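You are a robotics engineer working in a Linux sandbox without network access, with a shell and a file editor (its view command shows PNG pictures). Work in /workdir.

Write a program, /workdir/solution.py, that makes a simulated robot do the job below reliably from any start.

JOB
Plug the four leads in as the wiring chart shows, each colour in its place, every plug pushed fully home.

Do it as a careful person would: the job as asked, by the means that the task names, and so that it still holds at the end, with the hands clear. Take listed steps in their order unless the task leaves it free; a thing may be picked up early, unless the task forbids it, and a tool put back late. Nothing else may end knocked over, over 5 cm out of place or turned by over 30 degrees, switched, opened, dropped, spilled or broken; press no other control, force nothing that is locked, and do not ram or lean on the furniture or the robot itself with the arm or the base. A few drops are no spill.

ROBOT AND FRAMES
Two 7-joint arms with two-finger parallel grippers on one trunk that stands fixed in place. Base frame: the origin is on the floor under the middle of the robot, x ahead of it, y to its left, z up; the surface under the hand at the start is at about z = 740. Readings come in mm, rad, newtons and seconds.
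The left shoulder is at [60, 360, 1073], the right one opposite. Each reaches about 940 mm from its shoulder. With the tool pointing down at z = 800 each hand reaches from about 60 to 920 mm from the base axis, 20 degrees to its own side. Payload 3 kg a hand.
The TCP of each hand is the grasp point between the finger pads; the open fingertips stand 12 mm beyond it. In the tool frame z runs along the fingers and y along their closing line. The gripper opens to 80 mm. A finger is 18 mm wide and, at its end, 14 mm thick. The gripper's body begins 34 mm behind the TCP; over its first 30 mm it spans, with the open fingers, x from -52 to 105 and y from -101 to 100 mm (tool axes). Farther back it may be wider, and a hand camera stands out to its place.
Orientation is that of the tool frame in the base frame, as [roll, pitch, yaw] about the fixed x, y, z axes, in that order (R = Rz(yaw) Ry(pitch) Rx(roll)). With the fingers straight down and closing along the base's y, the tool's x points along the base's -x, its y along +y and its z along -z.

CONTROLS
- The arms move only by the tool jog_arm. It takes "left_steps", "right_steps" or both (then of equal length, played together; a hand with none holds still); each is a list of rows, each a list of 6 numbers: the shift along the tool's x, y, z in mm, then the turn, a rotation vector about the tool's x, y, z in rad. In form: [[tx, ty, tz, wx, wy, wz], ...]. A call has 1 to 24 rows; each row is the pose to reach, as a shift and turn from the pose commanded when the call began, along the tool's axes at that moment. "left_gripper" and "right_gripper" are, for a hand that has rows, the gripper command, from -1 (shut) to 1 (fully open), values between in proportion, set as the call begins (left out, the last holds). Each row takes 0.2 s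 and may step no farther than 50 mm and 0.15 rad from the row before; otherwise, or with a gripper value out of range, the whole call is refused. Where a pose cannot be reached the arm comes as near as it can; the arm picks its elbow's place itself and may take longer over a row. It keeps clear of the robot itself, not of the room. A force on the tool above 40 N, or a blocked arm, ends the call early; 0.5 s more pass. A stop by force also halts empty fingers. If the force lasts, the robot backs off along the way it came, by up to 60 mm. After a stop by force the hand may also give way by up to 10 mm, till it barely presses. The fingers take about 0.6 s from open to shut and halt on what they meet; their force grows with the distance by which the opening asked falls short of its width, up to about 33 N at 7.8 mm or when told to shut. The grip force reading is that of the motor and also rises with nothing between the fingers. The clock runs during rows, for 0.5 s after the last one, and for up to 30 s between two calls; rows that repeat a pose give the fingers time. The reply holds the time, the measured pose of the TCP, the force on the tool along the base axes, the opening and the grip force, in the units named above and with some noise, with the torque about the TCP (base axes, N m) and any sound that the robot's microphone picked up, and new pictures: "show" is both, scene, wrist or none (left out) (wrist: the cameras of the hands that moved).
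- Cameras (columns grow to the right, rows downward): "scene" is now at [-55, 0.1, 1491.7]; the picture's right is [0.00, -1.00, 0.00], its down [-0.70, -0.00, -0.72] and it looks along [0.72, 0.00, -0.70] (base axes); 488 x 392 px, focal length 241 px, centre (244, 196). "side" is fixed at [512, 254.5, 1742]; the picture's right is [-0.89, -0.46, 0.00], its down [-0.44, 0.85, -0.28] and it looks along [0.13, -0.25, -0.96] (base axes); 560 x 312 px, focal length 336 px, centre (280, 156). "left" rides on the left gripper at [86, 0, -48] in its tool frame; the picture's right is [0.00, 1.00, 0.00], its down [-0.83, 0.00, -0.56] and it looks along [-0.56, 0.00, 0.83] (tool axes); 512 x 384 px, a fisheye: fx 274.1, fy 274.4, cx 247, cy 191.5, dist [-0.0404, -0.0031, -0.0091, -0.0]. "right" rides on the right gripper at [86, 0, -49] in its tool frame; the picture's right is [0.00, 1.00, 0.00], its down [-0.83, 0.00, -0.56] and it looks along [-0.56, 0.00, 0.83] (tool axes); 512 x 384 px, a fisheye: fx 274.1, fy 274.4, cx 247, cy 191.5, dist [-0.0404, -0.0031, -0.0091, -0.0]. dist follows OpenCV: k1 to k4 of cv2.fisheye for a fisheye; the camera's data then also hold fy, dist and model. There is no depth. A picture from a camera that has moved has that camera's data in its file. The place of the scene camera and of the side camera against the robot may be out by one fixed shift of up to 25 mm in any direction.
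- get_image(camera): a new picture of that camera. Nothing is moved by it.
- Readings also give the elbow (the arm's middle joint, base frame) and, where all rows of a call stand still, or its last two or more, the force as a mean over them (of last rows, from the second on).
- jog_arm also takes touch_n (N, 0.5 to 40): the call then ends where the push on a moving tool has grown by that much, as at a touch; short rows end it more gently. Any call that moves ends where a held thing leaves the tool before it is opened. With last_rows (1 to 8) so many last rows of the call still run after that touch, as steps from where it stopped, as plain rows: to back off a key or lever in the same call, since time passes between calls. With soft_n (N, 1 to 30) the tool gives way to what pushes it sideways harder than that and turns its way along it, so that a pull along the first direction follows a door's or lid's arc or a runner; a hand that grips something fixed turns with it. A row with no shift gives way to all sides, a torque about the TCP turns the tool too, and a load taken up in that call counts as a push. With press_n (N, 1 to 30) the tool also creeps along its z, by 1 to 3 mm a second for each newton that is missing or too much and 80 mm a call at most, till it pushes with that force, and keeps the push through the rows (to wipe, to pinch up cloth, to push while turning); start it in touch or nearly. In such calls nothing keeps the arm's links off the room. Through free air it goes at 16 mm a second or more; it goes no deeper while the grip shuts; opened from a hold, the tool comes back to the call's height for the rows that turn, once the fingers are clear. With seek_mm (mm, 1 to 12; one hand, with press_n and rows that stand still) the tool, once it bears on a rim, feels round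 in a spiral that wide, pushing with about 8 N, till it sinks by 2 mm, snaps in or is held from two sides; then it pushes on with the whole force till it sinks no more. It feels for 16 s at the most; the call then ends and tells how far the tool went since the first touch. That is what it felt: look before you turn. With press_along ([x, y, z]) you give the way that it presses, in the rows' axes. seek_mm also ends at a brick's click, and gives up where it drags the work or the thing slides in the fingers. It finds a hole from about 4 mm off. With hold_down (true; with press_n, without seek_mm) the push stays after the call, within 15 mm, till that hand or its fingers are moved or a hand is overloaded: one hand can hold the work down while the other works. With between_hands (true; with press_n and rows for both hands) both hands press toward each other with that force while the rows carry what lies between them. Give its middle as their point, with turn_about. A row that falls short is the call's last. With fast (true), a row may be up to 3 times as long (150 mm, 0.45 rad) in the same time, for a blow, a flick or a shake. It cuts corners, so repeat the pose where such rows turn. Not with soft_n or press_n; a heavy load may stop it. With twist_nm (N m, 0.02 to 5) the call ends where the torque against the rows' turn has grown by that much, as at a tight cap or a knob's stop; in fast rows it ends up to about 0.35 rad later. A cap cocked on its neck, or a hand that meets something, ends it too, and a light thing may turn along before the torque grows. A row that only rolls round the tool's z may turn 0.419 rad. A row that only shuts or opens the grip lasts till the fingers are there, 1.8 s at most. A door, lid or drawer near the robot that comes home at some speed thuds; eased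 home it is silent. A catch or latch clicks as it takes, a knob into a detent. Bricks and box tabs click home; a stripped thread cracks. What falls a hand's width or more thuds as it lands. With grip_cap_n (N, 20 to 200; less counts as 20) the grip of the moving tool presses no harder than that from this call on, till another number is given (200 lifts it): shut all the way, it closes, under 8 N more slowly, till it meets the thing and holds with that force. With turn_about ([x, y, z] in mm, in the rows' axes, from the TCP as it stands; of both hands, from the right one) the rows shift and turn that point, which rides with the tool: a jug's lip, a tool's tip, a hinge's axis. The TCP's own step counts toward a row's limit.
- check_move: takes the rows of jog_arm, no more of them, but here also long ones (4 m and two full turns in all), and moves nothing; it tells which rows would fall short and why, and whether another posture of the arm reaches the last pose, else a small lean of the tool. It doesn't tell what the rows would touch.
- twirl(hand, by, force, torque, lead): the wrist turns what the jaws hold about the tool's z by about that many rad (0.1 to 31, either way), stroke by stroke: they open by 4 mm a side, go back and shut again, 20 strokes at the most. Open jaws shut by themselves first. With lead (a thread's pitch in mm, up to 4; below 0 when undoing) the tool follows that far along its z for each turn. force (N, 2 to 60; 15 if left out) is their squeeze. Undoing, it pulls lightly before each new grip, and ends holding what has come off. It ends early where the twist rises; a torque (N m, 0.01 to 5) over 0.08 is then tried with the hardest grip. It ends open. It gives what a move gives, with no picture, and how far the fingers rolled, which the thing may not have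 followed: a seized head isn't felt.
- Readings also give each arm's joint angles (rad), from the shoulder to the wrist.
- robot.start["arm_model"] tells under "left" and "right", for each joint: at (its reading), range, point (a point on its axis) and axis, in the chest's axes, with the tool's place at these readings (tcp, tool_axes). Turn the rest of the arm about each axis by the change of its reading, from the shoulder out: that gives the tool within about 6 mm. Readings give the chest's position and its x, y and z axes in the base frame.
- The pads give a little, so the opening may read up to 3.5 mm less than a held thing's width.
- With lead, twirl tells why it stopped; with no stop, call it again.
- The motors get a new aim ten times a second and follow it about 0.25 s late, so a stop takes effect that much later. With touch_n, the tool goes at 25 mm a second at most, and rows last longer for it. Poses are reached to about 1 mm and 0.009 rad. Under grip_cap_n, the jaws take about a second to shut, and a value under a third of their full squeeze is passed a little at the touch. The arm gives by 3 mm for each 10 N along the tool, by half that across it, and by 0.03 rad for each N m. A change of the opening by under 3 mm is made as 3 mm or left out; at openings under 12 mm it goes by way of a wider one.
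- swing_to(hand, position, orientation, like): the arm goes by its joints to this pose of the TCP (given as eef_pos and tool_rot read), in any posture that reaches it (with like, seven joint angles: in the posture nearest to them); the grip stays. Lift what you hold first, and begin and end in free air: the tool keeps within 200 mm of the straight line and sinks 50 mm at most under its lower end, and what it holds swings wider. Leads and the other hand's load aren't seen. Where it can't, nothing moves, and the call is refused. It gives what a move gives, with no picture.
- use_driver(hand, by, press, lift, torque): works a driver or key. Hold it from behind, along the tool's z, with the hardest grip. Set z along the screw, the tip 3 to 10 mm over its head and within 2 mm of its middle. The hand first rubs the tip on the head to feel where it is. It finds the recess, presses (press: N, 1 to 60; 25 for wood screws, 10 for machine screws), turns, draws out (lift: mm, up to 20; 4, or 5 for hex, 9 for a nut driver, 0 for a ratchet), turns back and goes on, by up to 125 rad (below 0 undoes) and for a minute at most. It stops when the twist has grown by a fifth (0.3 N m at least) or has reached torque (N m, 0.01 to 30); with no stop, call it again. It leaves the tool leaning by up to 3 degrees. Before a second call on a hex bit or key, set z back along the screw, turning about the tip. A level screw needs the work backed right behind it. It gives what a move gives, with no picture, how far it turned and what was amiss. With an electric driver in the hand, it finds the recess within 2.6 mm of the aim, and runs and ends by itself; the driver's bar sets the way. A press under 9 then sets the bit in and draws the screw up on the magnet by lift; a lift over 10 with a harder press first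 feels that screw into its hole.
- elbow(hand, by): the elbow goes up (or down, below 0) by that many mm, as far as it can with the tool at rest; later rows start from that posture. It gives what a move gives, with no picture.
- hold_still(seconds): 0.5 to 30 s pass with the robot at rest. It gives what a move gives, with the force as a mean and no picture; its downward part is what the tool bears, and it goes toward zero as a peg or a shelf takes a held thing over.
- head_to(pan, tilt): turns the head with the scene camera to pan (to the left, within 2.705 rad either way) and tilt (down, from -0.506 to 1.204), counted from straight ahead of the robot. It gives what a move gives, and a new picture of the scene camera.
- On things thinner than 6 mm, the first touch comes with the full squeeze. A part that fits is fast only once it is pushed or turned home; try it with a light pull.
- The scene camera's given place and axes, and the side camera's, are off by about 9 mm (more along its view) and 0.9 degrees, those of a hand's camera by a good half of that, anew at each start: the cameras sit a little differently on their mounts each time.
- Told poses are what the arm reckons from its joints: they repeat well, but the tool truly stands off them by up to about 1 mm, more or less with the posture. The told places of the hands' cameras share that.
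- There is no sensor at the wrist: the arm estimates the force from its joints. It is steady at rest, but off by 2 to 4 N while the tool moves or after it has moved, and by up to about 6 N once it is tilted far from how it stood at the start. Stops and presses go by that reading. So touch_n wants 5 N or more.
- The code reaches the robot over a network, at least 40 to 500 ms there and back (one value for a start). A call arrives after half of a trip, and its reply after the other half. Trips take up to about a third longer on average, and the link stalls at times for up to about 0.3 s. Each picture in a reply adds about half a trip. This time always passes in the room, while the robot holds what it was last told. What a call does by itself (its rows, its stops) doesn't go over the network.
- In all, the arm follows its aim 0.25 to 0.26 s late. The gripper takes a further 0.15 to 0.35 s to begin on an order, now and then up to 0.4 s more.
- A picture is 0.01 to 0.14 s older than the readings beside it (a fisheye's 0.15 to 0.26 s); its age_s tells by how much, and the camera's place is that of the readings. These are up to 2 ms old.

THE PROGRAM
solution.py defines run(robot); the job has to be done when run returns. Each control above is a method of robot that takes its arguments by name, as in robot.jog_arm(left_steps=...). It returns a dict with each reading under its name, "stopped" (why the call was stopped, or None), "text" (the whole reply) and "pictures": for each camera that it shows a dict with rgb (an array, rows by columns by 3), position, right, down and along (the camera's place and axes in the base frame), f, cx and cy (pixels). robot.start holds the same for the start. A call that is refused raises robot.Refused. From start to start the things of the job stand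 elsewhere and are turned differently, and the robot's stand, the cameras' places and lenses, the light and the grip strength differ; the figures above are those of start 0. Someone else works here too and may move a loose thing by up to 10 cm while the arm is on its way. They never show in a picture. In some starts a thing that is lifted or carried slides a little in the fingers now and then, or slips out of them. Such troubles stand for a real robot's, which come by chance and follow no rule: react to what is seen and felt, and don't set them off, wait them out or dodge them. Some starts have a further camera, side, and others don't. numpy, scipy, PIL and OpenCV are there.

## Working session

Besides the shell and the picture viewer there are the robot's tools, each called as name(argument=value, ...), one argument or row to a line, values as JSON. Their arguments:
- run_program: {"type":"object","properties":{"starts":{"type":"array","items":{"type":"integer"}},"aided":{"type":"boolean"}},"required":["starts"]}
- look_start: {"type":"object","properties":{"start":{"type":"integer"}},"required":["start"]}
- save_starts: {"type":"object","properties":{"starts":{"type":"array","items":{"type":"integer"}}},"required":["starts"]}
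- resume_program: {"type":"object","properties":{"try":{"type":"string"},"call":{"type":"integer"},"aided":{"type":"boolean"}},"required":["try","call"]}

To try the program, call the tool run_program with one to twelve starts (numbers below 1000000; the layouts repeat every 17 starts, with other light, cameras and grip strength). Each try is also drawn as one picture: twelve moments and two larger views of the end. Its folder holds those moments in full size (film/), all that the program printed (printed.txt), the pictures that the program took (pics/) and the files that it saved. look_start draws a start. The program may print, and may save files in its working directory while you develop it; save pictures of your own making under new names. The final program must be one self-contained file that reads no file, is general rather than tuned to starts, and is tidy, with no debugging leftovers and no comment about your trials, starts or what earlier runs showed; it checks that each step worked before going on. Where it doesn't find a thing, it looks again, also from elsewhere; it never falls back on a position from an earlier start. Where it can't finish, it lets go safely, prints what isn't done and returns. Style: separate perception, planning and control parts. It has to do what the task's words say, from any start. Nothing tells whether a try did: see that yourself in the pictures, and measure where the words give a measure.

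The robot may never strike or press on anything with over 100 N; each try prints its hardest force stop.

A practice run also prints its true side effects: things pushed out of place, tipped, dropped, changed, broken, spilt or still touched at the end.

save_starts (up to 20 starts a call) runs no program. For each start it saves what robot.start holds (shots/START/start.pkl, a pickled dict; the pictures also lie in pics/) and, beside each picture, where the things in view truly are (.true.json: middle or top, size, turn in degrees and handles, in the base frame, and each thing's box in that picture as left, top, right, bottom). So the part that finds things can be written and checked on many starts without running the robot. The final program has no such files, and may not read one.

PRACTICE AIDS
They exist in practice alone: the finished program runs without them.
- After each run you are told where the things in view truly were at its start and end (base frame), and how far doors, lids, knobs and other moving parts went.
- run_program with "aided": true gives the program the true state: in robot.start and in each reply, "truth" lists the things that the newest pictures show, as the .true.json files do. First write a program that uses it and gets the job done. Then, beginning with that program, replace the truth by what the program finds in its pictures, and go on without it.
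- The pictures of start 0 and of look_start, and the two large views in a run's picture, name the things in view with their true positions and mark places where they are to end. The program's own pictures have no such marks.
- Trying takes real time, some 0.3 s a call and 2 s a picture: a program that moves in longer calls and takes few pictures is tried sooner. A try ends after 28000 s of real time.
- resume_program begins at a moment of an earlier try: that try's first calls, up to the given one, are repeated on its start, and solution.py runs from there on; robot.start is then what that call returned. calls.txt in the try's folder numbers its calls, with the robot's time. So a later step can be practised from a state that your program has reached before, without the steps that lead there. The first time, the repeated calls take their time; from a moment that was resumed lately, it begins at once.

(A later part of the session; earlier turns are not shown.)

```bash
cd /workdir && cat parts/p2b_sockets.py parts/p2c_leads.py parts/p2d_hold.py
```

```text
def plane_grid(middle, up, right, height, width, step):
    """Points in rows and columns, as a picture of this plane would have them."""
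    rows = np.arange(-round(height / 2 / step), round(height / 2 / step) + 1) * step
    columns = np.arange(-round(width / 2 / step), round(width / 2 / step) + 1) * step
    return middle - rows[:, None, None] * up + columns[None, :, None] * right


def level_grid(middle, yaw, height, width, step):
    return plane_grid(middle, level(yaw), level(yaw - np.pi / 2), height, width, step)


def blurred(image, sigma):
    return cv2.GaussianBlur(image, (0, 0), sigma)


def disc(size):
    return cv2.getStructuringElement(cv2.MORPH_ELLIPSE, (size, size))


def likeness(image, pattern):
    """The normalised correlation with the pattern, at each place of the pattern's middle."""
    rows, columns = (size // 2 for size in pattern.shape)
    scores = np.nan_to_num(cv2.matchTemplate(image, pattern, cv2.TM_CCOEFF_NORMED))
    return np.pad(scores, ((rows, rows), (columns, columns)))


@cache
def lettering(text, height, width):
    """Bold white capitals that fill a picture of this size."""
    sheet = np.zeros((200, 130 * len(text)), np.uint8)
    left = 20
    for letter in text:
        cv2.putText(sheet, letter, (left, 150), cv2.FONT_HERSHEY_SIMPLEX, 4.0, 255, 19, cv2.LINE_AA)
        (advance, _), _ = cv2.getTextSize(letter, cv2.FONT_HERSHEY_SIMPLEX, 4.0, 1)
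        left += advance + 6
    x, y, w, h = cv2.boundingRect(sheet)
    return cv2.resize(sheet[y:y + h, x:x + w], (width, height), interpolation=cv2.INTER_AREA) / np.float32(255)


# ---- Sockets and boxes

LABEL_SIZES = {"IN": (11.5, 16.0), "LINK": (11.5, 36.5), "OUT": (11.3, 32.0), "PEDAL": (9.7, 44.5)}
BOX_YAWS = np.radians(np.arange(-42, 43, 7))
LABEL_OFFSET = 18.5                 # a label's middle lies so far in front of its socket
MARK_OFFSET = 8.0                   # and the middle of the pattern of both so far


@dataclass
class Mark:
    """A socket, with its label, as one picture shows it."""
    label: str
    view: View
    pixel: np.ndarray
    yaw: float
    score: float

    @property
    def place(self):
        return self.view.on_level(self.pixel, DECK_Z)


def ring_pattern(grid, ring):
    radius = np.linalg.norm(grid, axis=-1)
    return np.interp(radius, [3.0, 4.0, 5.2, 5.8, 8.2, 8.8], [-0.9, -0.3, 0.2 * ring, ring, ring, 0.0]).astype(np.float32)


def detail(image, step):
    """The image without its noise and without its shadows' slow changes."""
    return blurred(image, 0.7 / step) - blurred(image, 5.0 / step)


@cache
def mark_pattern(label, step):
    fine = step / 5
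    grid = level_grid(-MARK_OFFSET * level(0.0), 0.0, 60.0, 70.0, fine)
    pattern = ring_pattern(grid, 0.15 if label == "PEDAL" else 0.6)
    height, width = (round(size / fine) for size in LABEL_SIZES[label])
    top = (len(pattern) - height) // 2 + round((LABEL_OFFSET - MARK_OFFSET) / fine)
    left = (pattern.shape[1] - width) // 2
    pattern[top:top + height, left:left + width] = lettering(label, height, width)
    pattern = detail(blurred(pattern, 0.8 / fine), fine)
    rows, columns = (size // 2 + 5 * np.arange(-round(half / step), round(half / step) + 1)
                     for size, half in zip(pattern.shape, (20.0, 26.0)))
    return pattern[np.ix_(rows, columns)]


def centre_ring(view, place):
    """The pixel of the middle of the socket near this place."""
    step = 0.25
    grid = level_grid(place, 0.0, 27.0, 27.0, step)
    image = view.sample(view.grey, grid)
    offsets = level_grid(np.zeros(3), 0.0, 20.0, 20.0, step)
    patterns = [blurred(ring_pattern(offsets, ring), 0.9 / step) for ring in (0.1, 0.7)]
    scores = max((likeness(image - blurred(image, 8.0 / step), pattern) for pattern in patterns), key=np.max)
    return view.project(grid[np.unravel_index(scores.argmax(), scores.shape)]), scores.max()


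def find_marks(view, middle, size, yaws, least=0.69):
    """The sockets that the picture shows within a square of this size."""
    step = 1.25
    found = []
    for yaw in yaws:
        grid = level_grid(at_height(middle, DECK_Z), yaw, size, size, step)
        image = detail(view.sample(view.grey, grid), step)
        shown = cv2.blur(view.sample(view.clear, grid), (33, 33)) > 0.9
        for label in LABEL_SIZES:
            scores = likeness(image, mark_pattern(label, step)) * shown
            peaks = (scores > least) & (scores == cv2.dilate(scores, np.ones((9, 9), np.uint8)))
            found += [(score, label, yaw, place + MARK_OFFSET * level(yaw))
                      for score, place in zip(scores[peaks], grid[peaks])]
    marks = []
    for score, label, yaw, place in sorted(found, key=lambda hit: -hit[0]):
        if all(flat_distance(place, mark.place) > 40.0 for mark in marks):
            marks.append(Mark(label, view, centre_ring(view, place)[0], yaw, score))
    return marks


def group_marks(marks):
    """The marks that show one and the same socket, socket by socket."""
    groups = []
    for mark in sorted(marks, key=lambda mark: -mark.score):
        same = [group for group in groups if flat_distance(group[0].place, mark.place) < 45.0]
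        if not same:
            groups.append([mark])
        elif same[0][0].label == mark.label:
            same[0].append(mark)
    return groups


def calibrate(groups):
    """Corrects the cameras' mounts so that all pictures agree on where the sockets are."""
    cameras = list({id(mark.view.camera): mark.view.camera for group in groups for mark in group}.values())
    spread = np.array([4.0, 4.0, 8.0, 0.008, 0.008, 0.008])
    count = 6 * len(cameras)

    def misfit(unknowns):
        for camera, mount in zip(cameras, unknowns[:count].reshape(-1, 6)):
            camera.mount = mount * spread
        errors = [mark.view.project(at_height(place, DECK_Z)) - mark.pixel
                  for group, place in zip(groups, unknowns[count:].reshape(-1, 2)) for mark in group]
        return np.r_[2.0 * np.ravel(errors), unknowns[:count]]

    unknowns = np.r_[np.zeros(count), np.ravel([group[0].place[:2] for group in groups])]
    for loss in ("linear", "soft_l1"):
        unknowns = least_squares(misfit, unknowns, loss=loss, f_scale=2.0).x
    misfit(unknowns)


def assemble_devices(groups):
    """The boxes that these sockets make up, and the places of the sockets left over."""
    sockets = [(group[0].label, np.median([mark.place for mark in group], 0),
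                np.mean([mark.yaw for mark in group])) for group in groups]
    devices, spare = [], set(range(len(sockets)))
    for (i, (first, left, yaw)), (j, (second, right, _)) in itertools.permutations(enumerate(sockets), 2):
        for name, kind in KINDS.items():
            beside = flat_distance(left + SOCKET_PITCH * level(yaw - np.pi / 2), right) < 20.0
            if kind.labels == (first, second) and beside:
                devices.append(Device(name, (left + right) / 2, yaw_of(left - right) - np.pi / 2))
                spare -= {i, j}
    lone = [i for i in spare if (sockets[i][0],) == KINDS["PEDAL"].labels]
    if len(lone) == 1 and any(device.kind == "CONTROL" for device in devices):
        devices.append(Device("PEDAL", *sockets[lone[0]][1:]))
        spare -= set(lone)
    return devices, [sockets[i][1] for i in spare]


def note_devices(bench, view, middle, trust):
    """Brings the boxes around this point up to date with the picture. Gives the empty sockets
    that it shows. A box that has stayed is only drawn toward its sighting, by the share trust."""
    sightings = {}
    for mark in find_marks(view, middle, 380.0, BOX_YAWS):
        alike = [(name, mark.label) for name, device in bench.devices.items() if mark.label in KINDS[device.kind].labels]
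        socket = min(alike, key=lambda socket: flat_distance(bench.place(socket), mark.place))
        if socket not in bench.plugged and flat_distance(bench.place(socket), mark.place) < 125.0:
            sightings.setdefault(socket, mark)
    for name, device in bench.devices.items():
        marks = [sightings[name, label] for label in KINDS[device.kind].labels if (name, label) in sightings]
        shifts = [mark.place - device.socket(mark.label) for mark in marks]
        if marks and min(np.linalg.norm(shifts, axis=1)) > 8.0:
            if len(marks) == 2:
                device.yaw = yaw_of(marks[0].place - marks[1].place) - np.pi / 2
            elif abs(marks[0].yaw - device.yaw) > 0.15:
                device.yaw = marks[0].yaw
            device.origin = device.origin + marks[0].place - device.socket(marks[0].label)
        elif marks:
            device.origin = device.origin + trust * min(shifts, key=np.linalg.norm)
    return sightings


# ---- Leads

# The colours as (log red/green, log blue/green), less those of the table top.
COLOURS = {"YELLOW": (0.22, -1.05), "RED": (1.15, -0.15), "BLUE": (-0.38, 0.55), "GREEN": (-0.8, -0.7)}
LYING_Z = TABLE_Z + BARREL_RADIUS


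def chroma(view):
    logs = np.log(blurred(view.rgb.astype(np.float32), 0.8) + 14.0)
    return logs[..., ::2] - logs[..., 1:2]


def table_cast(view, middle):
    """The hue of the table top around this point, as this camera sees it."""
    grid = level_grid(at_height(middle, TABLE_Z), 0.0, 300.0, 300.0, 4.0)
    return np.median(view.sample(chroma(view), grid)[view.sample(view.clear, grid) > 0.5], 0)


def tint(view, colour):
    """How much of the colour each pixel has: about 1 on a thing of that colour."""
    hue, wanted = chroma(view) - view.camera.cast, np.array(COLOURS[colour], np.float32)
    along, across = hue @ wanted, hue @ np.array([-wanted[1], wanted[0]])
    return np.clip((along - np.abs(across)) / (wanted @ wanted), 0.0, 1.0)


def table_mask(view, blocks):
    """1 where the picture shows what lies on the table, 0 on the hand and the blocks."""
    mask = view.clear.copy()
    shares = np.array(list(itertools.product((-1, -0.5, 0, 0.5, 1), repeat=3)))
    for block in blocks:
        points = block.middle + (shares * (np.array(block.half) + 3.0)) @ rotation(UP * block.yaw).T
        points = points[(unit(points - view.position) @ view.axes[:, 2] > 0.0) & (points[:, 2] > TABLE_Z - 5)]
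        if len(points):
            cv2.fillConvexPoly(mask, cv2.convexHull(view.project(points).astype(np.int32)), 0)
    return mask


def lying_plug(view, shade, place):
    """The plug whose barrel lies near this place, and how well the picture bears it out."""
    step = 0.5
    for _ in range(3):
        grid = level_grid(place, 0.0, 64.0, 64.0, step)
        patch = blurred(view.sample(shade, grid), 0.7 / step)
        patch = cv2.morphologyEx(patch, cv2.MORPH_CLOSE, disc(11))      # over the shine
        solid = (patch > 0.5 * np.median(patch[56:73, 56:73])).astype(np.uint8)
        solid = cv2.morphologyEx(solid, cv2.MORPH_OPEN, disc(19))
        parts = cv2.connectedComponents(solid)[1]
        if not parts[64, 64]:
            return None, 0.0
        points = grid[parts == parts[64, 64]]
        place = points.mean(0)
    spread, axes = np.linalg.eigh(np.cov(points[:, :2].T))
    width, length = np.sqrt(12 * spread)
    if not (9.0 < width < 22.0 and 20.0 < length < 42.0):
        return None, 0.0
    plugs = [Plug(place, sign * np.r_[axes[:, 1], 0.0]) for sign in (1, -1)]
    votes = [pin_evidence(view, shade, plug) for plug in plugs]
    return plugs[int(np.argmax(votes))], abs(votes[0] - votes[1])


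def pin_evidence(view, shade, plug):
    """Large if the cord leaves the plug behind its black boot and the pin stands out ahead."""
    def strip(image, start, end, half):
        middle = plug.point((start + end) / 2)
        return view.sample(image, level_grid(middle, yaw_of(plug.axis), end - start, 2 * half, 1.0))
    cord = strip(shade, -46.0, -32.0, 9.0).max(1).mean() / strip(shade, -10.0, 10.0, 3.0).mean()
    boot = strip(view.grey, -25.0, -19.0, 4.0).min(1).mean()
    return min(cord, 0.7) - 0.5 * boot


def note_leads(bench, view, colours):
    """Puts what the picture shows of these leads in the place of what was known of that part
    of the table."""
    step, reach = 2.0, 500.0
    mask = table_mask(view, bench.blocks())
    inner = cv2.erode(view.clear, disc(17), borderValue=0) * mask
    grid = level_grid(at_height(view.position, LYING_Z), 0.0, 800.0, 800.0, step)

    def shown(points, image):
        seen = view.sample(image, points) > 0.5
        return seen & (np.linalg.norm(points - view.position, axis=-1) < reach)

    def whole(plug):
        return shown(np.array([[plug.point(-20.0), plug.point(17.0)]]), inner).all()

    for colour in colours:
        shade = tint(view, colour) * mask
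        top = view.sample(shade, grid) * shown(grid, mask)
        thick = blurred(top, 5.0 / step)
        peaks = (thick > 0.47) & (thick == cv2.dilate(thick, np.ones((11, 11), np.uint8)))
        fits = [lying_plug(view, shade, place) for place in grid[peaks][np.argsort(-thick[peaks])]]
        fresh = [plug for plug, sureness in fits if sureness > 0.15 and whole(plug)]
        plugs = []
        for plug in fresh + [plug for plug in bench.loose.get(colour, []) if not whole(plug)]:
            if all(flat_distance(plug.middle, other.middle) > 12.0 for other in plugs):
                plugs.append(plug)
        bench.loose[colour] = plugs[:2]
        points = grid[(top > 0.2) & (top > blurred(top, 6.0 / step) + 0.1)]
        old = bench.cords.get(colour, points[:0])
        bench.cords[colour] = np.vstack([points, old[~shown(old[None], mask)[0]] if len(old) else old])


# ---- The plug in the hand

def peak(values, places, near, within):
    """The place of the greatest value near this place, finer than the places' spacing."""
    fine = np.arange(near - within, near + within, 0.02)
    return fine[np.argmax(CubicSpline(places, values)(fine))]


def barrel_end(views, colour, grids, along, near):
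    """Where the barrel's colour ends toward the pin, and the grids' column of its middle; or
    None if no barrel is there. The grids run along the plug in steps of FINE_STEP."""
    image = np.mean([view.sample(view.rgb.astype(np.float32), grid) for view, grid in zip(views, grids)], 0)
    hue = (image[..., ::2] - image[..., 1:2]) @ np.array(COLOURS[colour], np.float32)
    hue = cv2.morphologyEx(hue, cv2.MORPH_CLOSE, np.ones((1, 21), np.uint8))
    body = cv2.blur(hue, (round(13.0 / FINE_STEP) | 1, round(9.0 / FINE_STEP) | 1))
    column = body[np.abs(along - near + 8.0) < 8.0].mean(0).argmax()
    rim = peak(-gaussian_filter1d(hue[:, max(column - 18, 0):column + 19].mean(1), 0.4 / FINE_STEP, order=1), along, near, 11.0)
    behind = (along > rim - 12.0) & (along < rim - 2.0)
    shade = np.mean([view.sample(tint(view, colour), grid[behind]) for view, grid in zip(views, grids)], 0)
    if shade[:, max(column - 22, 0):column + 23].mean() < 0.2:
        return None
    return rim, body[np.abs(along - rim + 6.0) < 1.0].mean(0).argmax()


def pin_ends(views, colour, expected):
    """Where the two ends of collar and pin seem to lie along the plug that is expected in the
    tool frame, from pictures with different things behind it; or None."""
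    grid = plane_grid(expected.point(30.0), -expected.axis, np.array([0.0, 1.0, 0.0]), 84.0, 32.0, FINE_STEP)
    along, grids = (grid[:, 0] - expected.middle) @ expected.axis, [view.tool.to_base(grid) for view in views]
    found = barrel_end(views, colour, grids, along, BARREL_HALF)
    if found is None:
        return None
    rim, column = found
    off = np.abs(np.arange(grid.shape[1]) - column) * FINE_STEP
    ending = 0.0
    for view, grid in zip(views, grids):
        logs = np.log(view.sample(view.rgb.astype(np.float32), grid) + 12.0)
        change = np.linalg.norm(gaussian_filter1d(logs, 0.45 / FINE_STEP, axis=0, order=1), axis=2)
        ending += np.sqrt(change[:, off < 1.5].mean(1)) - 0.7 * np.sqrt(change[:, np.abs(off - 5.5) < 1.0].mean(1))
    return np.array([rim, peak(ending, along, rim + 34.5, 7.0)])


def seeming_ends(plug, expected, eye):
    """What pin_ends gives for this plug, seen from this eye."""
    def facing(axis):
        return np.array([axis[2], 0.0, -axis[0]])
    rays = np.array([plug.point(along) + radius * facing(plug.axis) - eye
                     for along, radius in ((BARREL_HALF, BARREL_RADIUS), (PIN_END, PIN_RADIUS))])
    reach = (expected.middle - eye) @ facing(expected.axis) / (rays @ facing(expected.axis))
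    return (eye + rays * reach[:, None] - expected.middle) @ expected.axis


def gauge_camera(view, colour, hold):
    """Learns from a plug that is gripped, and still lies flat, how long its pin looks."""
    seen = pin_ends([view], colour, hold)
    if seen is not None:
        excess = np.diff(seen - seeming_ends(hold, hold, view.camera.position))[0]
        if abs(excess) < 2.5:
            view.camera.pin_excess.append(excess)


def held_plug(views, colour, expected):
    """The plug in the tool frame, or None. It may have slid and turned between the fingers;
    the length that its pin seems to have tells how far that has come toward the camera."""
    seen, camera = pin_ends(views, colour, expected), views[0].camera
    if seen is None:
        return None
    seen[1] -= np.median(camera.pin_excess or [0.0])

    def moved(slide, turn):
        axis = rotation([0.0, turn, 0.0]) @ expected.axis
        return Plug(expected.point(GRIP_PLACE) + (slide - GRIP_PLACE) * axis, axis)

    def misfit(unknowns):
        error = seeming_ends(moved(*unknowns), expected, camera.position) - seen
        return [error[0], error[1] - error[0], unknowns[1] * 1.5]

    return moved(*least_squares(misfit, np.zeros(2)).x)
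```

```bash
cd /workdir && cat parts/p3_arm.py parts/p4_plan.py
```

```text
# ======================================================================================
# Planning
# ======================================================================================

TRUNK = Block(np.array([-40.0, 0.0, 1100.0]), (150.0, 170.0, 500.0))
TABLE = Block(np.array([700.0, 0.0, TABLE_Z - 100.0]), (600.0, 1200.0, 100.0))


def hand_outline(opening):
    """Points on the outside of a hand, in the tool frame, and the gap that each must keep."""
    body = [(side * x, y, z) for x, z in ((0, -35), (20, -35), (27, -60), (32, -100))
            for side in (-1, 1) for y in np.linspace(-100, 100, 17)]
    fittings = [(x, y, z) for x, z in ((-52, -42), (-52, -82), (68, -57), (87, -45), (105, -70))
                for y in (-16, 0, 16)]
    fingers = [(x, side * (opening / 2 + y), z) for x in (-9, 9) for side in (-1, 1)
               for y, z in ((0, 12), (14, 12), (15, -6), (26, -26))]
    gaps = [5.0] * (len(body) + len(fittings)) + [1.0] * len(fingers)
    return np.array(body + fittings + fingers, float), np.array(gaps)


def hand_room(poses, blocks, opening):
    """The least spare gap between the hand at these poses and the blocks."""
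    outline, gaps = hand_outline(opening)
    points = np.array([pose.to_base(outline) for pose in poses])
    return min([(block.distance(points) - gaps).min() for block in blocks], default=np.inf)


def subdivided(poses, shift=45.0, turn=0.3):
    fine = [poses[0]]
    for start, end in zip(poses, poses[1:]):
        count = start.steps_to(end, shift, turn)
        fine += [start.toward(end, i / count) for i in range(1, count)] + [end]
    return fine


@dataclass
class Route:
    """Poses of one hand, close together, with the joint angles for each."""
    hand: str
    poses: list
    postures: np.ndarray
    cost: float

    def index(self, pose):
        return next(i for i, own in enumerate(self.poses) if own is pose)

    def nearest(self, pose, last):
        """The index, up to last, of the route's pose that is most like this one."""
        return int(np.argmin([own.steps_to(pose, 1.0, 0.01) for own in self.poses[:last + 1]]))


class ArmModel:
    """The kinematics of one arm, for many postures at once."""
    SEEDS = 48
    LINK_GAP = 15.0

    def __init__(self, start, hand):
        model = start["arm_model"][hand]
        chest, origin = np.array(start["chest axes"]).T, np.array(start["chest position"])
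        self.hand = hand
        self.rest = np.array(model["at"])
        self.low, self.high = np.array(model["range"]).T
        self.points = np.array(model["point"]) @ chest.T + origin
        self.axes = unit(np.array(model["axis"]) @ chest.T)
        self.crosses = np.array([np.cross(np.eye(3), axis) for axis in self.axes])
        self.tool = Pose(chest @ model["tcp"] + origin,
                         Rotation.from_matrix(chest @ np.array(model["tool_axes"]).T).as_matrix())
        self.easy_low = np.maximum(self.low + 0.35, [-2.0, 0.2, -2.0, 0.85, -9, -9, -9])
        self.high[3] = min(self.high[3], 2.85)         # folded further, the arm meets itself
        self.easy_high = np.minimum(self.high - 0.35, [2.0, 9, 2.0, 9, 9, 2.3, 9])
        self.seeds = np.random.default_rng(0).uniform(
            [-1.0, 0.3, -1.0, 1.2, -2.5, 0.0, -3.2], [1.0, 1.2, 1.0, 2.4, 2.5, 1.5, 1.7],
            (self.SEEDS, 7))
        self.balls = self._link_balls()

    def _link_balls(self):
        """The links as (the joint that carries it, middle, radius)."""
        elbow, wrist = self.points[3], self.points[4]
        forearm = self.axes[4] * np.sign(self.axes[4] @ (wrist - elbow))
        bulge = self.axes[5] * (-80.0 if self.hand == "left" else 80.0)
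        return [(2, elbow, 105.0), (3, wrist - 300 * forearm, 70.0), (4, wrist - 210 * forearm, 70.0),
                (4, wrist - 100 * forearm + bulge, 48.0), (4, wrist + bulge, 55.0), (5, wrist, 62.0),
                *[(5, self.tool.to_base([0, 0, -back]), 58.0) for back in (150, 207, 250)]]

    def _links(self, postures):
        """How each link has turned and shifted from its place at the rest posture."""
        turn, shift = np.eye(3), np.zeros(3)
        links = []
        for point, cross, angle in zip(self.points, self.crosses, (postures - self.rest).T):
            angle = angle[:, None, None]
            own = np.eye(3) + np.sin(angle) * cross + (1 - np.cos(angle)) * (cross @ cross)
            shift = shift + (turn @ (point - own @ point)[..., None])[..., 0]
            turn = turn @ own
            links.append((turn, shift))
        return links

    def tool_at(self, postures):
        turn, shift = self._links(postures)[-1]
        return turn @ self.tool.position + shift, turn @ self.tool.axes

    def pose_at(self, posture):
        places, axes = self.tool_at(posture[None])
        return Pose(places[0], axes[0])

    def span(self, pose):
        """How far the arm is stretched with the tool at this pose; 1 is its whole length."""
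        shoulder, elbow, wrist = self.points[1], self.points[3], self.points[5]
        length = np.linalg.norm(elbow - shoulder) + np.linalg.norm(wrist - elbow)
        return np.linalg.norm(pose.to_base([0.0, 0.0, self.tool.to_tool(wrist)[2]]) - shoulder) / length

    def _excess(self, postures):
        return postures - np.clip(postures, self.easy_low, self.easy_high)

    def solve(self, postures, pose, rounds):
        """Moves the postures to the pose, away from the joints' ends; also tells the misses."""
        for remaining in range(rounds, -1, -1):
            links = self._links(postures)
            tcp = links[-1][0] @ self.tool.position + links[-1][1]
            off = pose.axes @ (links[-1][0] @ self.tool.axes).transpose(0, 2, 1)
            error = np.hstack([(pose.position - tcp) / 300.0, rotation_vector(off)])
            if remaining == 0:
                return postures, np.linalg.norm(error, axis=1)
            axes = np.stack([turn @ axis for (turn, _), axis in zip(links, self.axes)], 1)
            points = np.stack([turn @ p + shift for (turn, shift), p in zip(links, self.points)], 1)
            columns = np.concatenate([np.cross(axes, tcp[:, None] - points) / 300.0, axes], 2)
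            jacobian = columns.transpose(0, 2, 1)
            ease = -0.15 * self._excess(postures) * (remaining > 2)
            wanted = error[..., None] - jacobian @ ease[..., None]
            step = ease + (columns @ np.linalg.solve(jacobian @ columns + 1e-3 * np.eye(6), wanted))[..., 0]
            step *= 0.4 / np.maximum(np.abs(step).max(1, keepdims=True), 0.4)
            postures = np.clip(postures + step, self.low + 0.08, self.high - 0.08)

    def link_room(self, postures, blocks):
        """The spare gap between the links and the table, the trunk and the blocks."""
        links = self._links(postures)
        middles = np.stack([links[j][0] @ middle + links[j][1] for j, middle, _ in self.balls], 1)
        distance = np.min([middles[..., 2] - TABLE_Z, *[b.distance(middles) for b in [TRUNK, *blocks]]], 0)
        return (distance - [radius for _, _, radius in self.balls]).min(1) - self.LINK_GAP

    def routes(self, poses, blocks, anchor=0, postures=None):
        """The ways to lead the tool through the poses without a change of posture, best first.
        They are grown both ways from the pose with the index anchor."""
        before, after = subdivided(poses[:anchor + 1])[::-1], subdivided(poses[anchor:])
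        if postures is None:
            postures, miss = self.solve(self.seeds, poses[anchor], 30)
            postures = postures[miss < 0.004]
        if not len(postures):
            return []
        sound = np.ones(len(postures), bool)
        halves = []
        for half in (before, after):
            chain = [postures]
            for pose in half[1:]:
                reached, miss = self.solve(chain[-1], pose, 5)
                sound &= (miss < 0.008) & (np.abs(reached - chain[-1]).max(1) < 0.7)
                chain.append(reached)
                if not sound.any():
                    return []
            halves.append(chain)
        chains = np.stack(halves[0][:0:-1] + halves[1], 1)[sound]
        room = self.link_room(chains.reshape(-1, 7), blocks).reshape(len(chains), -1).min(1)
        strain = (self._excess(chains) ** 2).sum(2)
        cost = (10 * strain.max(1) + 10 * strain.mean(1) + np.maximum(1 - room / 40.0, 0)
                + 0.1 * np.linalg.norm(np.diff(chains, axis=1), axis=2).sum(1))
        return [Route(self.hand, before[:0:-1] + after, chains[i], cost[i])
                for i in np.argsort(cost) if room[i] > 0]

    def bridged(self, firsts, seconds, blocks):
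        """The best route that goes on from one of the first to one of the second by a move of the
        joints, in which the hand stays high and points down; or None."""
        def cost(pair):
            return pair[0].cost + pair[1].cost + 0.2 * np.linalg.norm(pair[1].postures[0] - pair[0].postures[-1])

        for first, second in sorted(itertools.product(firsts, seconds), key=cost)[:300:3]:
            start, end = first.postures[-1], second.postures[0]
            postures = np.linspace(start, end, 3 + int(np.abs(end - start).max() / 0.2))
            places, axes = self.tool_at(postures)
            low, high = places[[0, -1]].min(0) - (70.0, 70.0, 25.0), places[[0, -1]].max(0) + (50.0, 70.0, 150.0)
            if ((low < places) & (places < high)).all() and axes[:, 2, 2].max() < -0.3 and self._room(postures, blocks) > 10.0:
                poses = first.poses + [Pose(*pair) for pair in zip(places, axes)][1:-1] + second.poses
                return Route(self.hand, poses, np.vstack([first.postures, postures[1:-1], second.postures]), cost((first, second)))
        return None

    def stride(self, route, first, last):
        """How far along the route one move by the joints may go without straying from it."""
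        places = np.array([pose.position for pose in subdivided(route.poses[first:last + 1], 6.0)])
        for end in range(first + 2, last + 1):
            swept, _ = self.tool_at(np.linspace(route.postures[first], route.postures[end], 7))
            stray = np.linalg.norm(swept[:, None] - places, axis=2).min(1).max()
            if stray > 10.0 or np.abs(route.postures[end] - route.postures[first]).max() > 1.3:
                return end - 1
        return last

    def _is_free(self, start, end, blocks, least):
        postures = np.linspace(start, end, 3 + int(np.abs(end - start).max() / 0.06))
        return self._room(postures, blocks) > least

    def _room(self, postures, blocks):
        poses = [Pose(*pair) for pair in zip(*self.tool_at(postures))]
        return min(self.link_room(postures, blocks).min(), hand_room(poses, [TABLE, TRUNK, *blocks], 80.0))

    def _raised(self, posture, rise):
        pose = self.pose_at(posture).shifted(rise * UP - 0.3 * rise * level(0.0))
        return self.solve(posture[None], pose, 15)[0][0]

    def transit(self, start, goal, blocks):
        """Postures that lead from start to goal by moves of the joints, clear of everything."""
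        least = min(15.0, self._room(np.array([start, goal]), blocks) - 1.0)
        ways = [[start, goal]]
        for rise in (100.0, 200.0, 300.0):
            up, over = self._raised(start, rise), self._raised(goal, rise)
            ways += [[start, up, goal], [start, over, goal], [start, up, over, goal],
                     [start, up, self.rest, over, goal]]
        for way in ways:
            legs = list(zip(way, way[1:]))
            if all(self._is_free(a, b, blocks, least) for a, b in legs):
                return [posture for a, b in legs
                        for posture in np.linspace(a, b, 2 + int(np.abs(b - a).max() / 1.3))[1:]]
        return None


def viewing_pose(target, distance, yaw, slant, camera_ahead=False):
    """The pose from which the hand camera looks at the target, toward yaw and so far from the
    vertical."""
    lean = slant + (CAMERA_SLANT if camera_ahead else -CAMERA_SLANT)
    axes = tool_axes(yaw, lean, camera_ahead)
    sight = level(yaw) * np.sin(slant) - UP * np.cos(slant)
    return Pose(target - distance * sight - axes @ CAMERA_PLACE, axes)



# ---- Picking a plug up and bringing it to its socket, or to a better place

OPENING = 30.0                      # of the fingers, to take a plug and to let it go
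CARRY_Z = TABLE_Z + 365.0           # of the TCP when a whole lead hangs from the hand
PIN_DEPTH = PIN_END - (SEATED_Z - DECK_Z)
CORD_SPAN = 235.0                   # how far apart the boots of one lead may be taken


@dataclass(frozen=True)
class Grip:
    """A way to take a lying plug: the hand leans toward the pin, or away from it."""
    lean: float = LEAN
    camera_ahead: bool = True

    def pose(self, plug):
        """The pose at which the fingers touch the table on both sides of the barrel."""
        height = 12.0 * np.cos(self.lean) + 9.0 * abs(np.sin(self.lean))
        axes = tool_axes(yaw_of(plug.axis), self.lean, self.camera_ahead)
        return Pose(at_height(plug.point(GRIP_PLACE * self.lean / LEAN), TABLE_Z + height), axes)

    def hold(self):
        """The plug in the tool frame, once it is gripped."""
        plug = Plug(LYING_Z * UP, level(0.0))
        return plug.in_tool(self.pose(plug))


PLUGGING_GRIP = Grip()
MOVING_GRIPS = (Grip(-0.3), Grip(0.3), Grip(-0.3, False), Grip(0.3, False), PLUGGING_GRIP, Grip(-LEAN, False))


@dataclass
class Plan:
    """What a hand does with one plug; its poses, by name, all lie on the route."""
    colour: str
    plug: Plug
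    grip: Grip
    poses: dict
    socket: tuple = None            # None if the plug is only laid elsewhere
    route: Route = None

    @property
    def hand(self):
        return self.route.hand


def standing_pose(hold, tip, yaw):
    """The pose, leaning toward yaw, at which the held plug stands upright on this point."""
    axes = tool_axes(yaw, np.arctan2(hold.axis[0], hold.axis[2]))
    return Pose(tip - axes @ hold.point(PIN_END), axes)


def picking_poses(plug, grip, lift):
    pose = grip.pose(plug)
    return {"look": pose.shifted(75.0 * UP - 25.0 * pose.axes[:, 2]), "above": pose.shifted(40.0 * UP),
            "grip": pose, "lifted": pose.shifted(lift * UP)}


def raised_pose(plug, grip):
    """The whole lead hangs from the hand."""
    return Pose(at_height(plug.point(-40.0), CARRY_Z), grip.pose(plug).axes)


def halfway_pose(start, end, hand):
    """The middle of a turn; a roll of the wrist goes the way round that this arm allows."""
    halfway = start.toward(end, 0.5).shifted(20.0 * UP)
    roll = rotation_vector(start.axes.T @ end.axes)
    if np.linalg.norm(roll) > 2.2 and roll[2] * SIDE[hand] > 0:
        halfway.axes = halfway.axes @ rotation(np.pi * unit(roll))
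    return halfway


def seating_poses(place, yaw, hold):
    """From the first of these poses the camera sees the socket beyond the held plug."""
    seat = standing_pose(hold, place - PIN_DEPTH * UP, yaw)
    hover = seat.shifted((PIN_DEPTH + 18.0) * UP)
    return {"sight": hover.shifted(70.0 * UP - 65.0 * level(yaw)), "hover": hover, "seat": seat}


def landing_poses(touchdown, yaw):
    """The lead's hanging plug is set down on this point, to be drawn after the hand."""
    over = Pose(at_height(touchdown - 55.0 * level(yaw), CARRY_Z - 30.0), tool_axes(yaw, LEAN))
    return {"carried": over, "landed": over.shifted(-75.0 * UP)}


def laying_poses(laid, grip, lift):
    return {"over": grip.pose(laid).shifted(lift * UP), "rest": grip.pose(laid)}


class Planner:
    """Chooses hand, grip and way for what is to be done with a plug."""
    GOOD_COST = 4.0

    def __init__(self, bench, models):
        self.bench, self.models = bench, models

    def clutter(self, colour, but=None):
        """Points of the other leads, and of this lead's plugs but one, on the table."""
        points = [points for other, points in self.bench.cords.items() if other != colour]
        points += [[plug.point(along) for along in range(-27, 50, 3)]
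                   for plugs in self.bench.loose.values() for plug in plugs if plug is not but]
        return np.vstack([np.zeros((4, 3)), *points])

    def finger_room(self, colour, plug):
        """The gap between the clutter and the patch of table that the fingers sweep."""
        patch = Block(plug.point(-2.0), (9.0, OPENING / 2 + 14.0, 50.0), yaw_of(plug.axis))
        return np.sort(patch.distance(self.clutter(colour, plug)))[3]

    def box_room(self, points):
        return np.min([block.distance(points) for device in self.bench.devices.values()
                       for block in device.blocks()])

    def on_table(self, point):
        """Whether the point is in the part of the table that lies before the boxes."""
        origins = np.array([device.origin for device in self.bench.devices.values()])
        return (point[0] > np.median(origins[:, 0]) - 400.0
                and origins[:, 1].min() - 130.0 < point[1] < origins[:, 1].max() + 130.0)

    def within_cord(self, colour, plug):
        """Whether the plug can be here without pulling at the lead's end that is plugged in."""
        return all(np.linalg.norm(anchor.point(BOOT_END) - plug.point(BOOT_END)) < CORD_SPAN
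                   for anchor in self.bench.anchors(colour))

    def routed(self, plan, hand, posture=None):
        """The plan with this arm's best route, from the posture if one is given; or None.
        While a whole lead hangs from the hand, the arm is free to change its posture."""
        model, blocks, poses = self.models[hand], self.bench.blocks(plan.socket), list(plan.poses.values())
        split = list(plan.poses).index("carried") if "carried" in plan.poses else len(poses)
        first, second = poses[:split], poses[split:]
        if any(hand_room(subdivided(part, 25.0, 0.2), blocks, OPENING) < 0 for part in (first, second) if part):
            return None
        routes = model.routes(first, blocks, 1) if posture is None else model.routes(first, blocks, 0, posture[None])
        route = routes[0] if routes else None
        if routes and second:
            route = model.bridged(routes, model.routes(second, blocks, len(second) - 1), blocks)
        return replace(plan, route=route) if route else None

    def reaches(self, hand, poses):
        blocks = self.bench.blocks()
        return hand_room(poses, blocks, OPENING) > 0 and bool(self.models[hand].routes(poses, blocks))

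    def best(self, candidates):
        """Of pairs of a plan and a hand, the first that is good, or else the best."""
        plans = []
        for plan, hand in candidates:
            plan = self.routed(plan, hand)
            if plan is not None:
                plans.append(plan)
                if plan.route.cost < self.GOOD_COST or len(plans) > 4:
                    break
        return min(plans, key=lambda plan: plan.route.cost, default=None)

    def hands_for(self, plug, grip, side):
        poses = list(picking_poses(plug, grip, 50.0).values())
        return [hand for hand in (HANDS if side > 0 else HANDS[::-1]) if self.reaches(hand, poses)]

    def plugging_yaws(self, socket, liked, hold):
        """The ways that the hand may lean at this socket, best first."""
        blocks, seat = self.bench.blocks(socket), self.bench.place(socket) - PIN_DEPTH * UP
        rated = []
        for yaw in np.linspace(-0.9, 0.9, 13):
            room = hand_room([standing_pose(hold, seat, yaw)], blocks, OPENING)
            if room > 0:
                rated.append((abs(yaw - liked) - 0.05 * min(room, 8.0), yaw))
        return [yaw for _, yaw in sorted(rated)]

    def touchdowns(self, colour, socket, hand):
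        """Points before the socket on which the hanging plug may be set down, best first."""
        place, rated = self.bench.place(socket), []
        clutter = np.vstack([np.zeros((1, 3)), *[points for other, points in self.bench.cords.items() if other != colour]])
        for back, left in itertools.product((190.0, 240.0), (-110.0, -60.0, 60.0, 110.0)):
            spot = at_height(place + [-back, left, 0.0], TABLE_Z)
            track = np.linspace(spot, at_height(place + [-80.0, 0.4 * left, 0.0], TABLE_Z), 6)
            room = np.mean([min(flat_distance(clutter, point).min(), 50.0) for point in track])
            rated.append((room - 0.08 * SIDE[hand] * left - 0.02 * back, spot))
        return [spot for _, spot in sorted(rated, key=lambda pair: -pair[0])]

    def plugging(self, colour, plug, socket):
        """A plan that puts this plug into this socket, or None."""
        place, first = self.bench.place(socket), not self.bench.anchors(colour)
        hold = PLUGGING_GRIP.hold()

        def candidates():
            for hand in self.hands_for(plug, PLUGGING_GRIP, plug.middle[1] + place[1]):
                for yaw in self.plugging_yaws(socket, -0.15 * SIDE[hand], hold)[:5]:
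                    ending = seating_poses(place, yaw, hold)
                    if not self.reaches(hand, list(ending.values())):
                        continue
                    start = picking_poses(plug, PLUGGING_GRIP, 100.0)
                    if first:
                        ways = [{"raised": raised_pose(plug, PLUGGING_GRIP)} | landing_poses(spot, yaw - 0.3 * SIDE[hand])
                                for spot in self.touchdowns(colour, socket, hand)[:3]]
                    else:
                        ways = [{"halfway": halfway_pose(start["lifted"], ending["sight"], hand)}]
                    for way in ways:
                        yield Plan(colour, plug, PLUGGING_GRIP, start | way | ending, socket), hand

        return self.best(candidates())

    def resting_places(self, colour, plug):
        """Plugs laid on free table, from where they are likely to be plugged in well."""
        bench, anchors = self.bench, self.bench.anchors(colour)
        clutter = self.clutter(colour, plug)
        middle = np.mean([bench.place(end) for end in bench.open_ends(colour)], 0)
        rated = []
        for back, left in itertools.product(range(120, 301, 20), range(-210, 211, 30)):
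            spot = at_height(middle + [-back, left, 0.0], LYING_Z)
            outward = yaw_of(spot - anchors[0].middle) if anchors else 0.0
            for swerve in (-0.8, -0.4, 0.0, 0.4, 0.8):
                laid = Plug(spot, level(outward + swerve))
                box_room = self.box_room(spot)
                if not (self.on_table(laid.point(-150.0)) and self.within_cord(colour, laid)
                        and box_room > (140.0 if anchors else 90.0)):
                    continue
                span = min(model.span(PLUGGING_GRIP.pose(laid)) for model in self.models.values())
                room = min(flat_distance(clutter, laid.point(along)).min() for along in (-60.0, -15.0, 15.0, 40.0))
                worth = (min(room, 50.0) - 0.1 * abs(spot[1] - 0.7 * middle[1]) - 20.0 * abs(swerve)
                         + (0.5 if anchors else -0.05) * box_room - 500.0 * max(span - 0.9, 0.0))
                if room > 12.0:
                    rated.append((worth, laid))
        return [laid for _, laid in sorted(rated, key=lambda pair: -pair[0])]

    def moving(self, colour, plug):
        """A plan that lays this plug where a plan for plugging it in exists, or None."""
        ends, anchored = self.bench.open_ends(colour), bool(self.bench.anchors(colour))
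        grips = [(grip, hand) for grip in MOVING_GRIPS for hand in self.hands_for(plug, grip, plug.middle[1])]
        for laid in self.resting_places(colour, plug)[:45:3] if grips else []:

            def candidates():
                for grip, hand in grips[:5]:
                    poses = picking_poses(plug, grip, 30.0)
                    if not anchored:
                        over = Pose(at_height(laid.point(-120.0), CARRY_Z), grip.pose(laid).axes)
                        poses |= {"raised": raised_pose(plug, grip), "carried": over, "landed": over.shifted(-60.0 * UP)}
                    yield Plan(colour, plug, grip, poses | laying_poses(laid, grip, 30.0)), hand

            plan = self.best(candidates())
            if plan is not None and any(self.plugging(colour, laid, end) for end in ends):
                return plan
        return None

    def next_step(self, colour, least_room):
        """The best thing to do next with a plug of this lead that has room for the fingers."""
        plugs = sorted(self.bench.loose.get(colour, []), key=lambda plug: -self.finger_room(colour, plug))
        plugs = [plug for plug in plugs if self.finger_room(colour, plug) > least_room]
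        plans = []
        for socket, plug in itertools.product(self.bench.open_ends(colour), plugs):
            plans.append(self.plugging(colour, plug, socket))
            if plans[-1] is not None and plans[-1].route.cost < self.GOOD_COST:
                break
        plans = [plan for plan in plans if plan is not None and plan.route.cost < 3 * self.GOOD_COST]
        if plans:
            return min(plans, key=lambda plan: plan.route.cost)
        return next(filter(None, (self.moving(colour, plug) for plug in plugs)), None)
```

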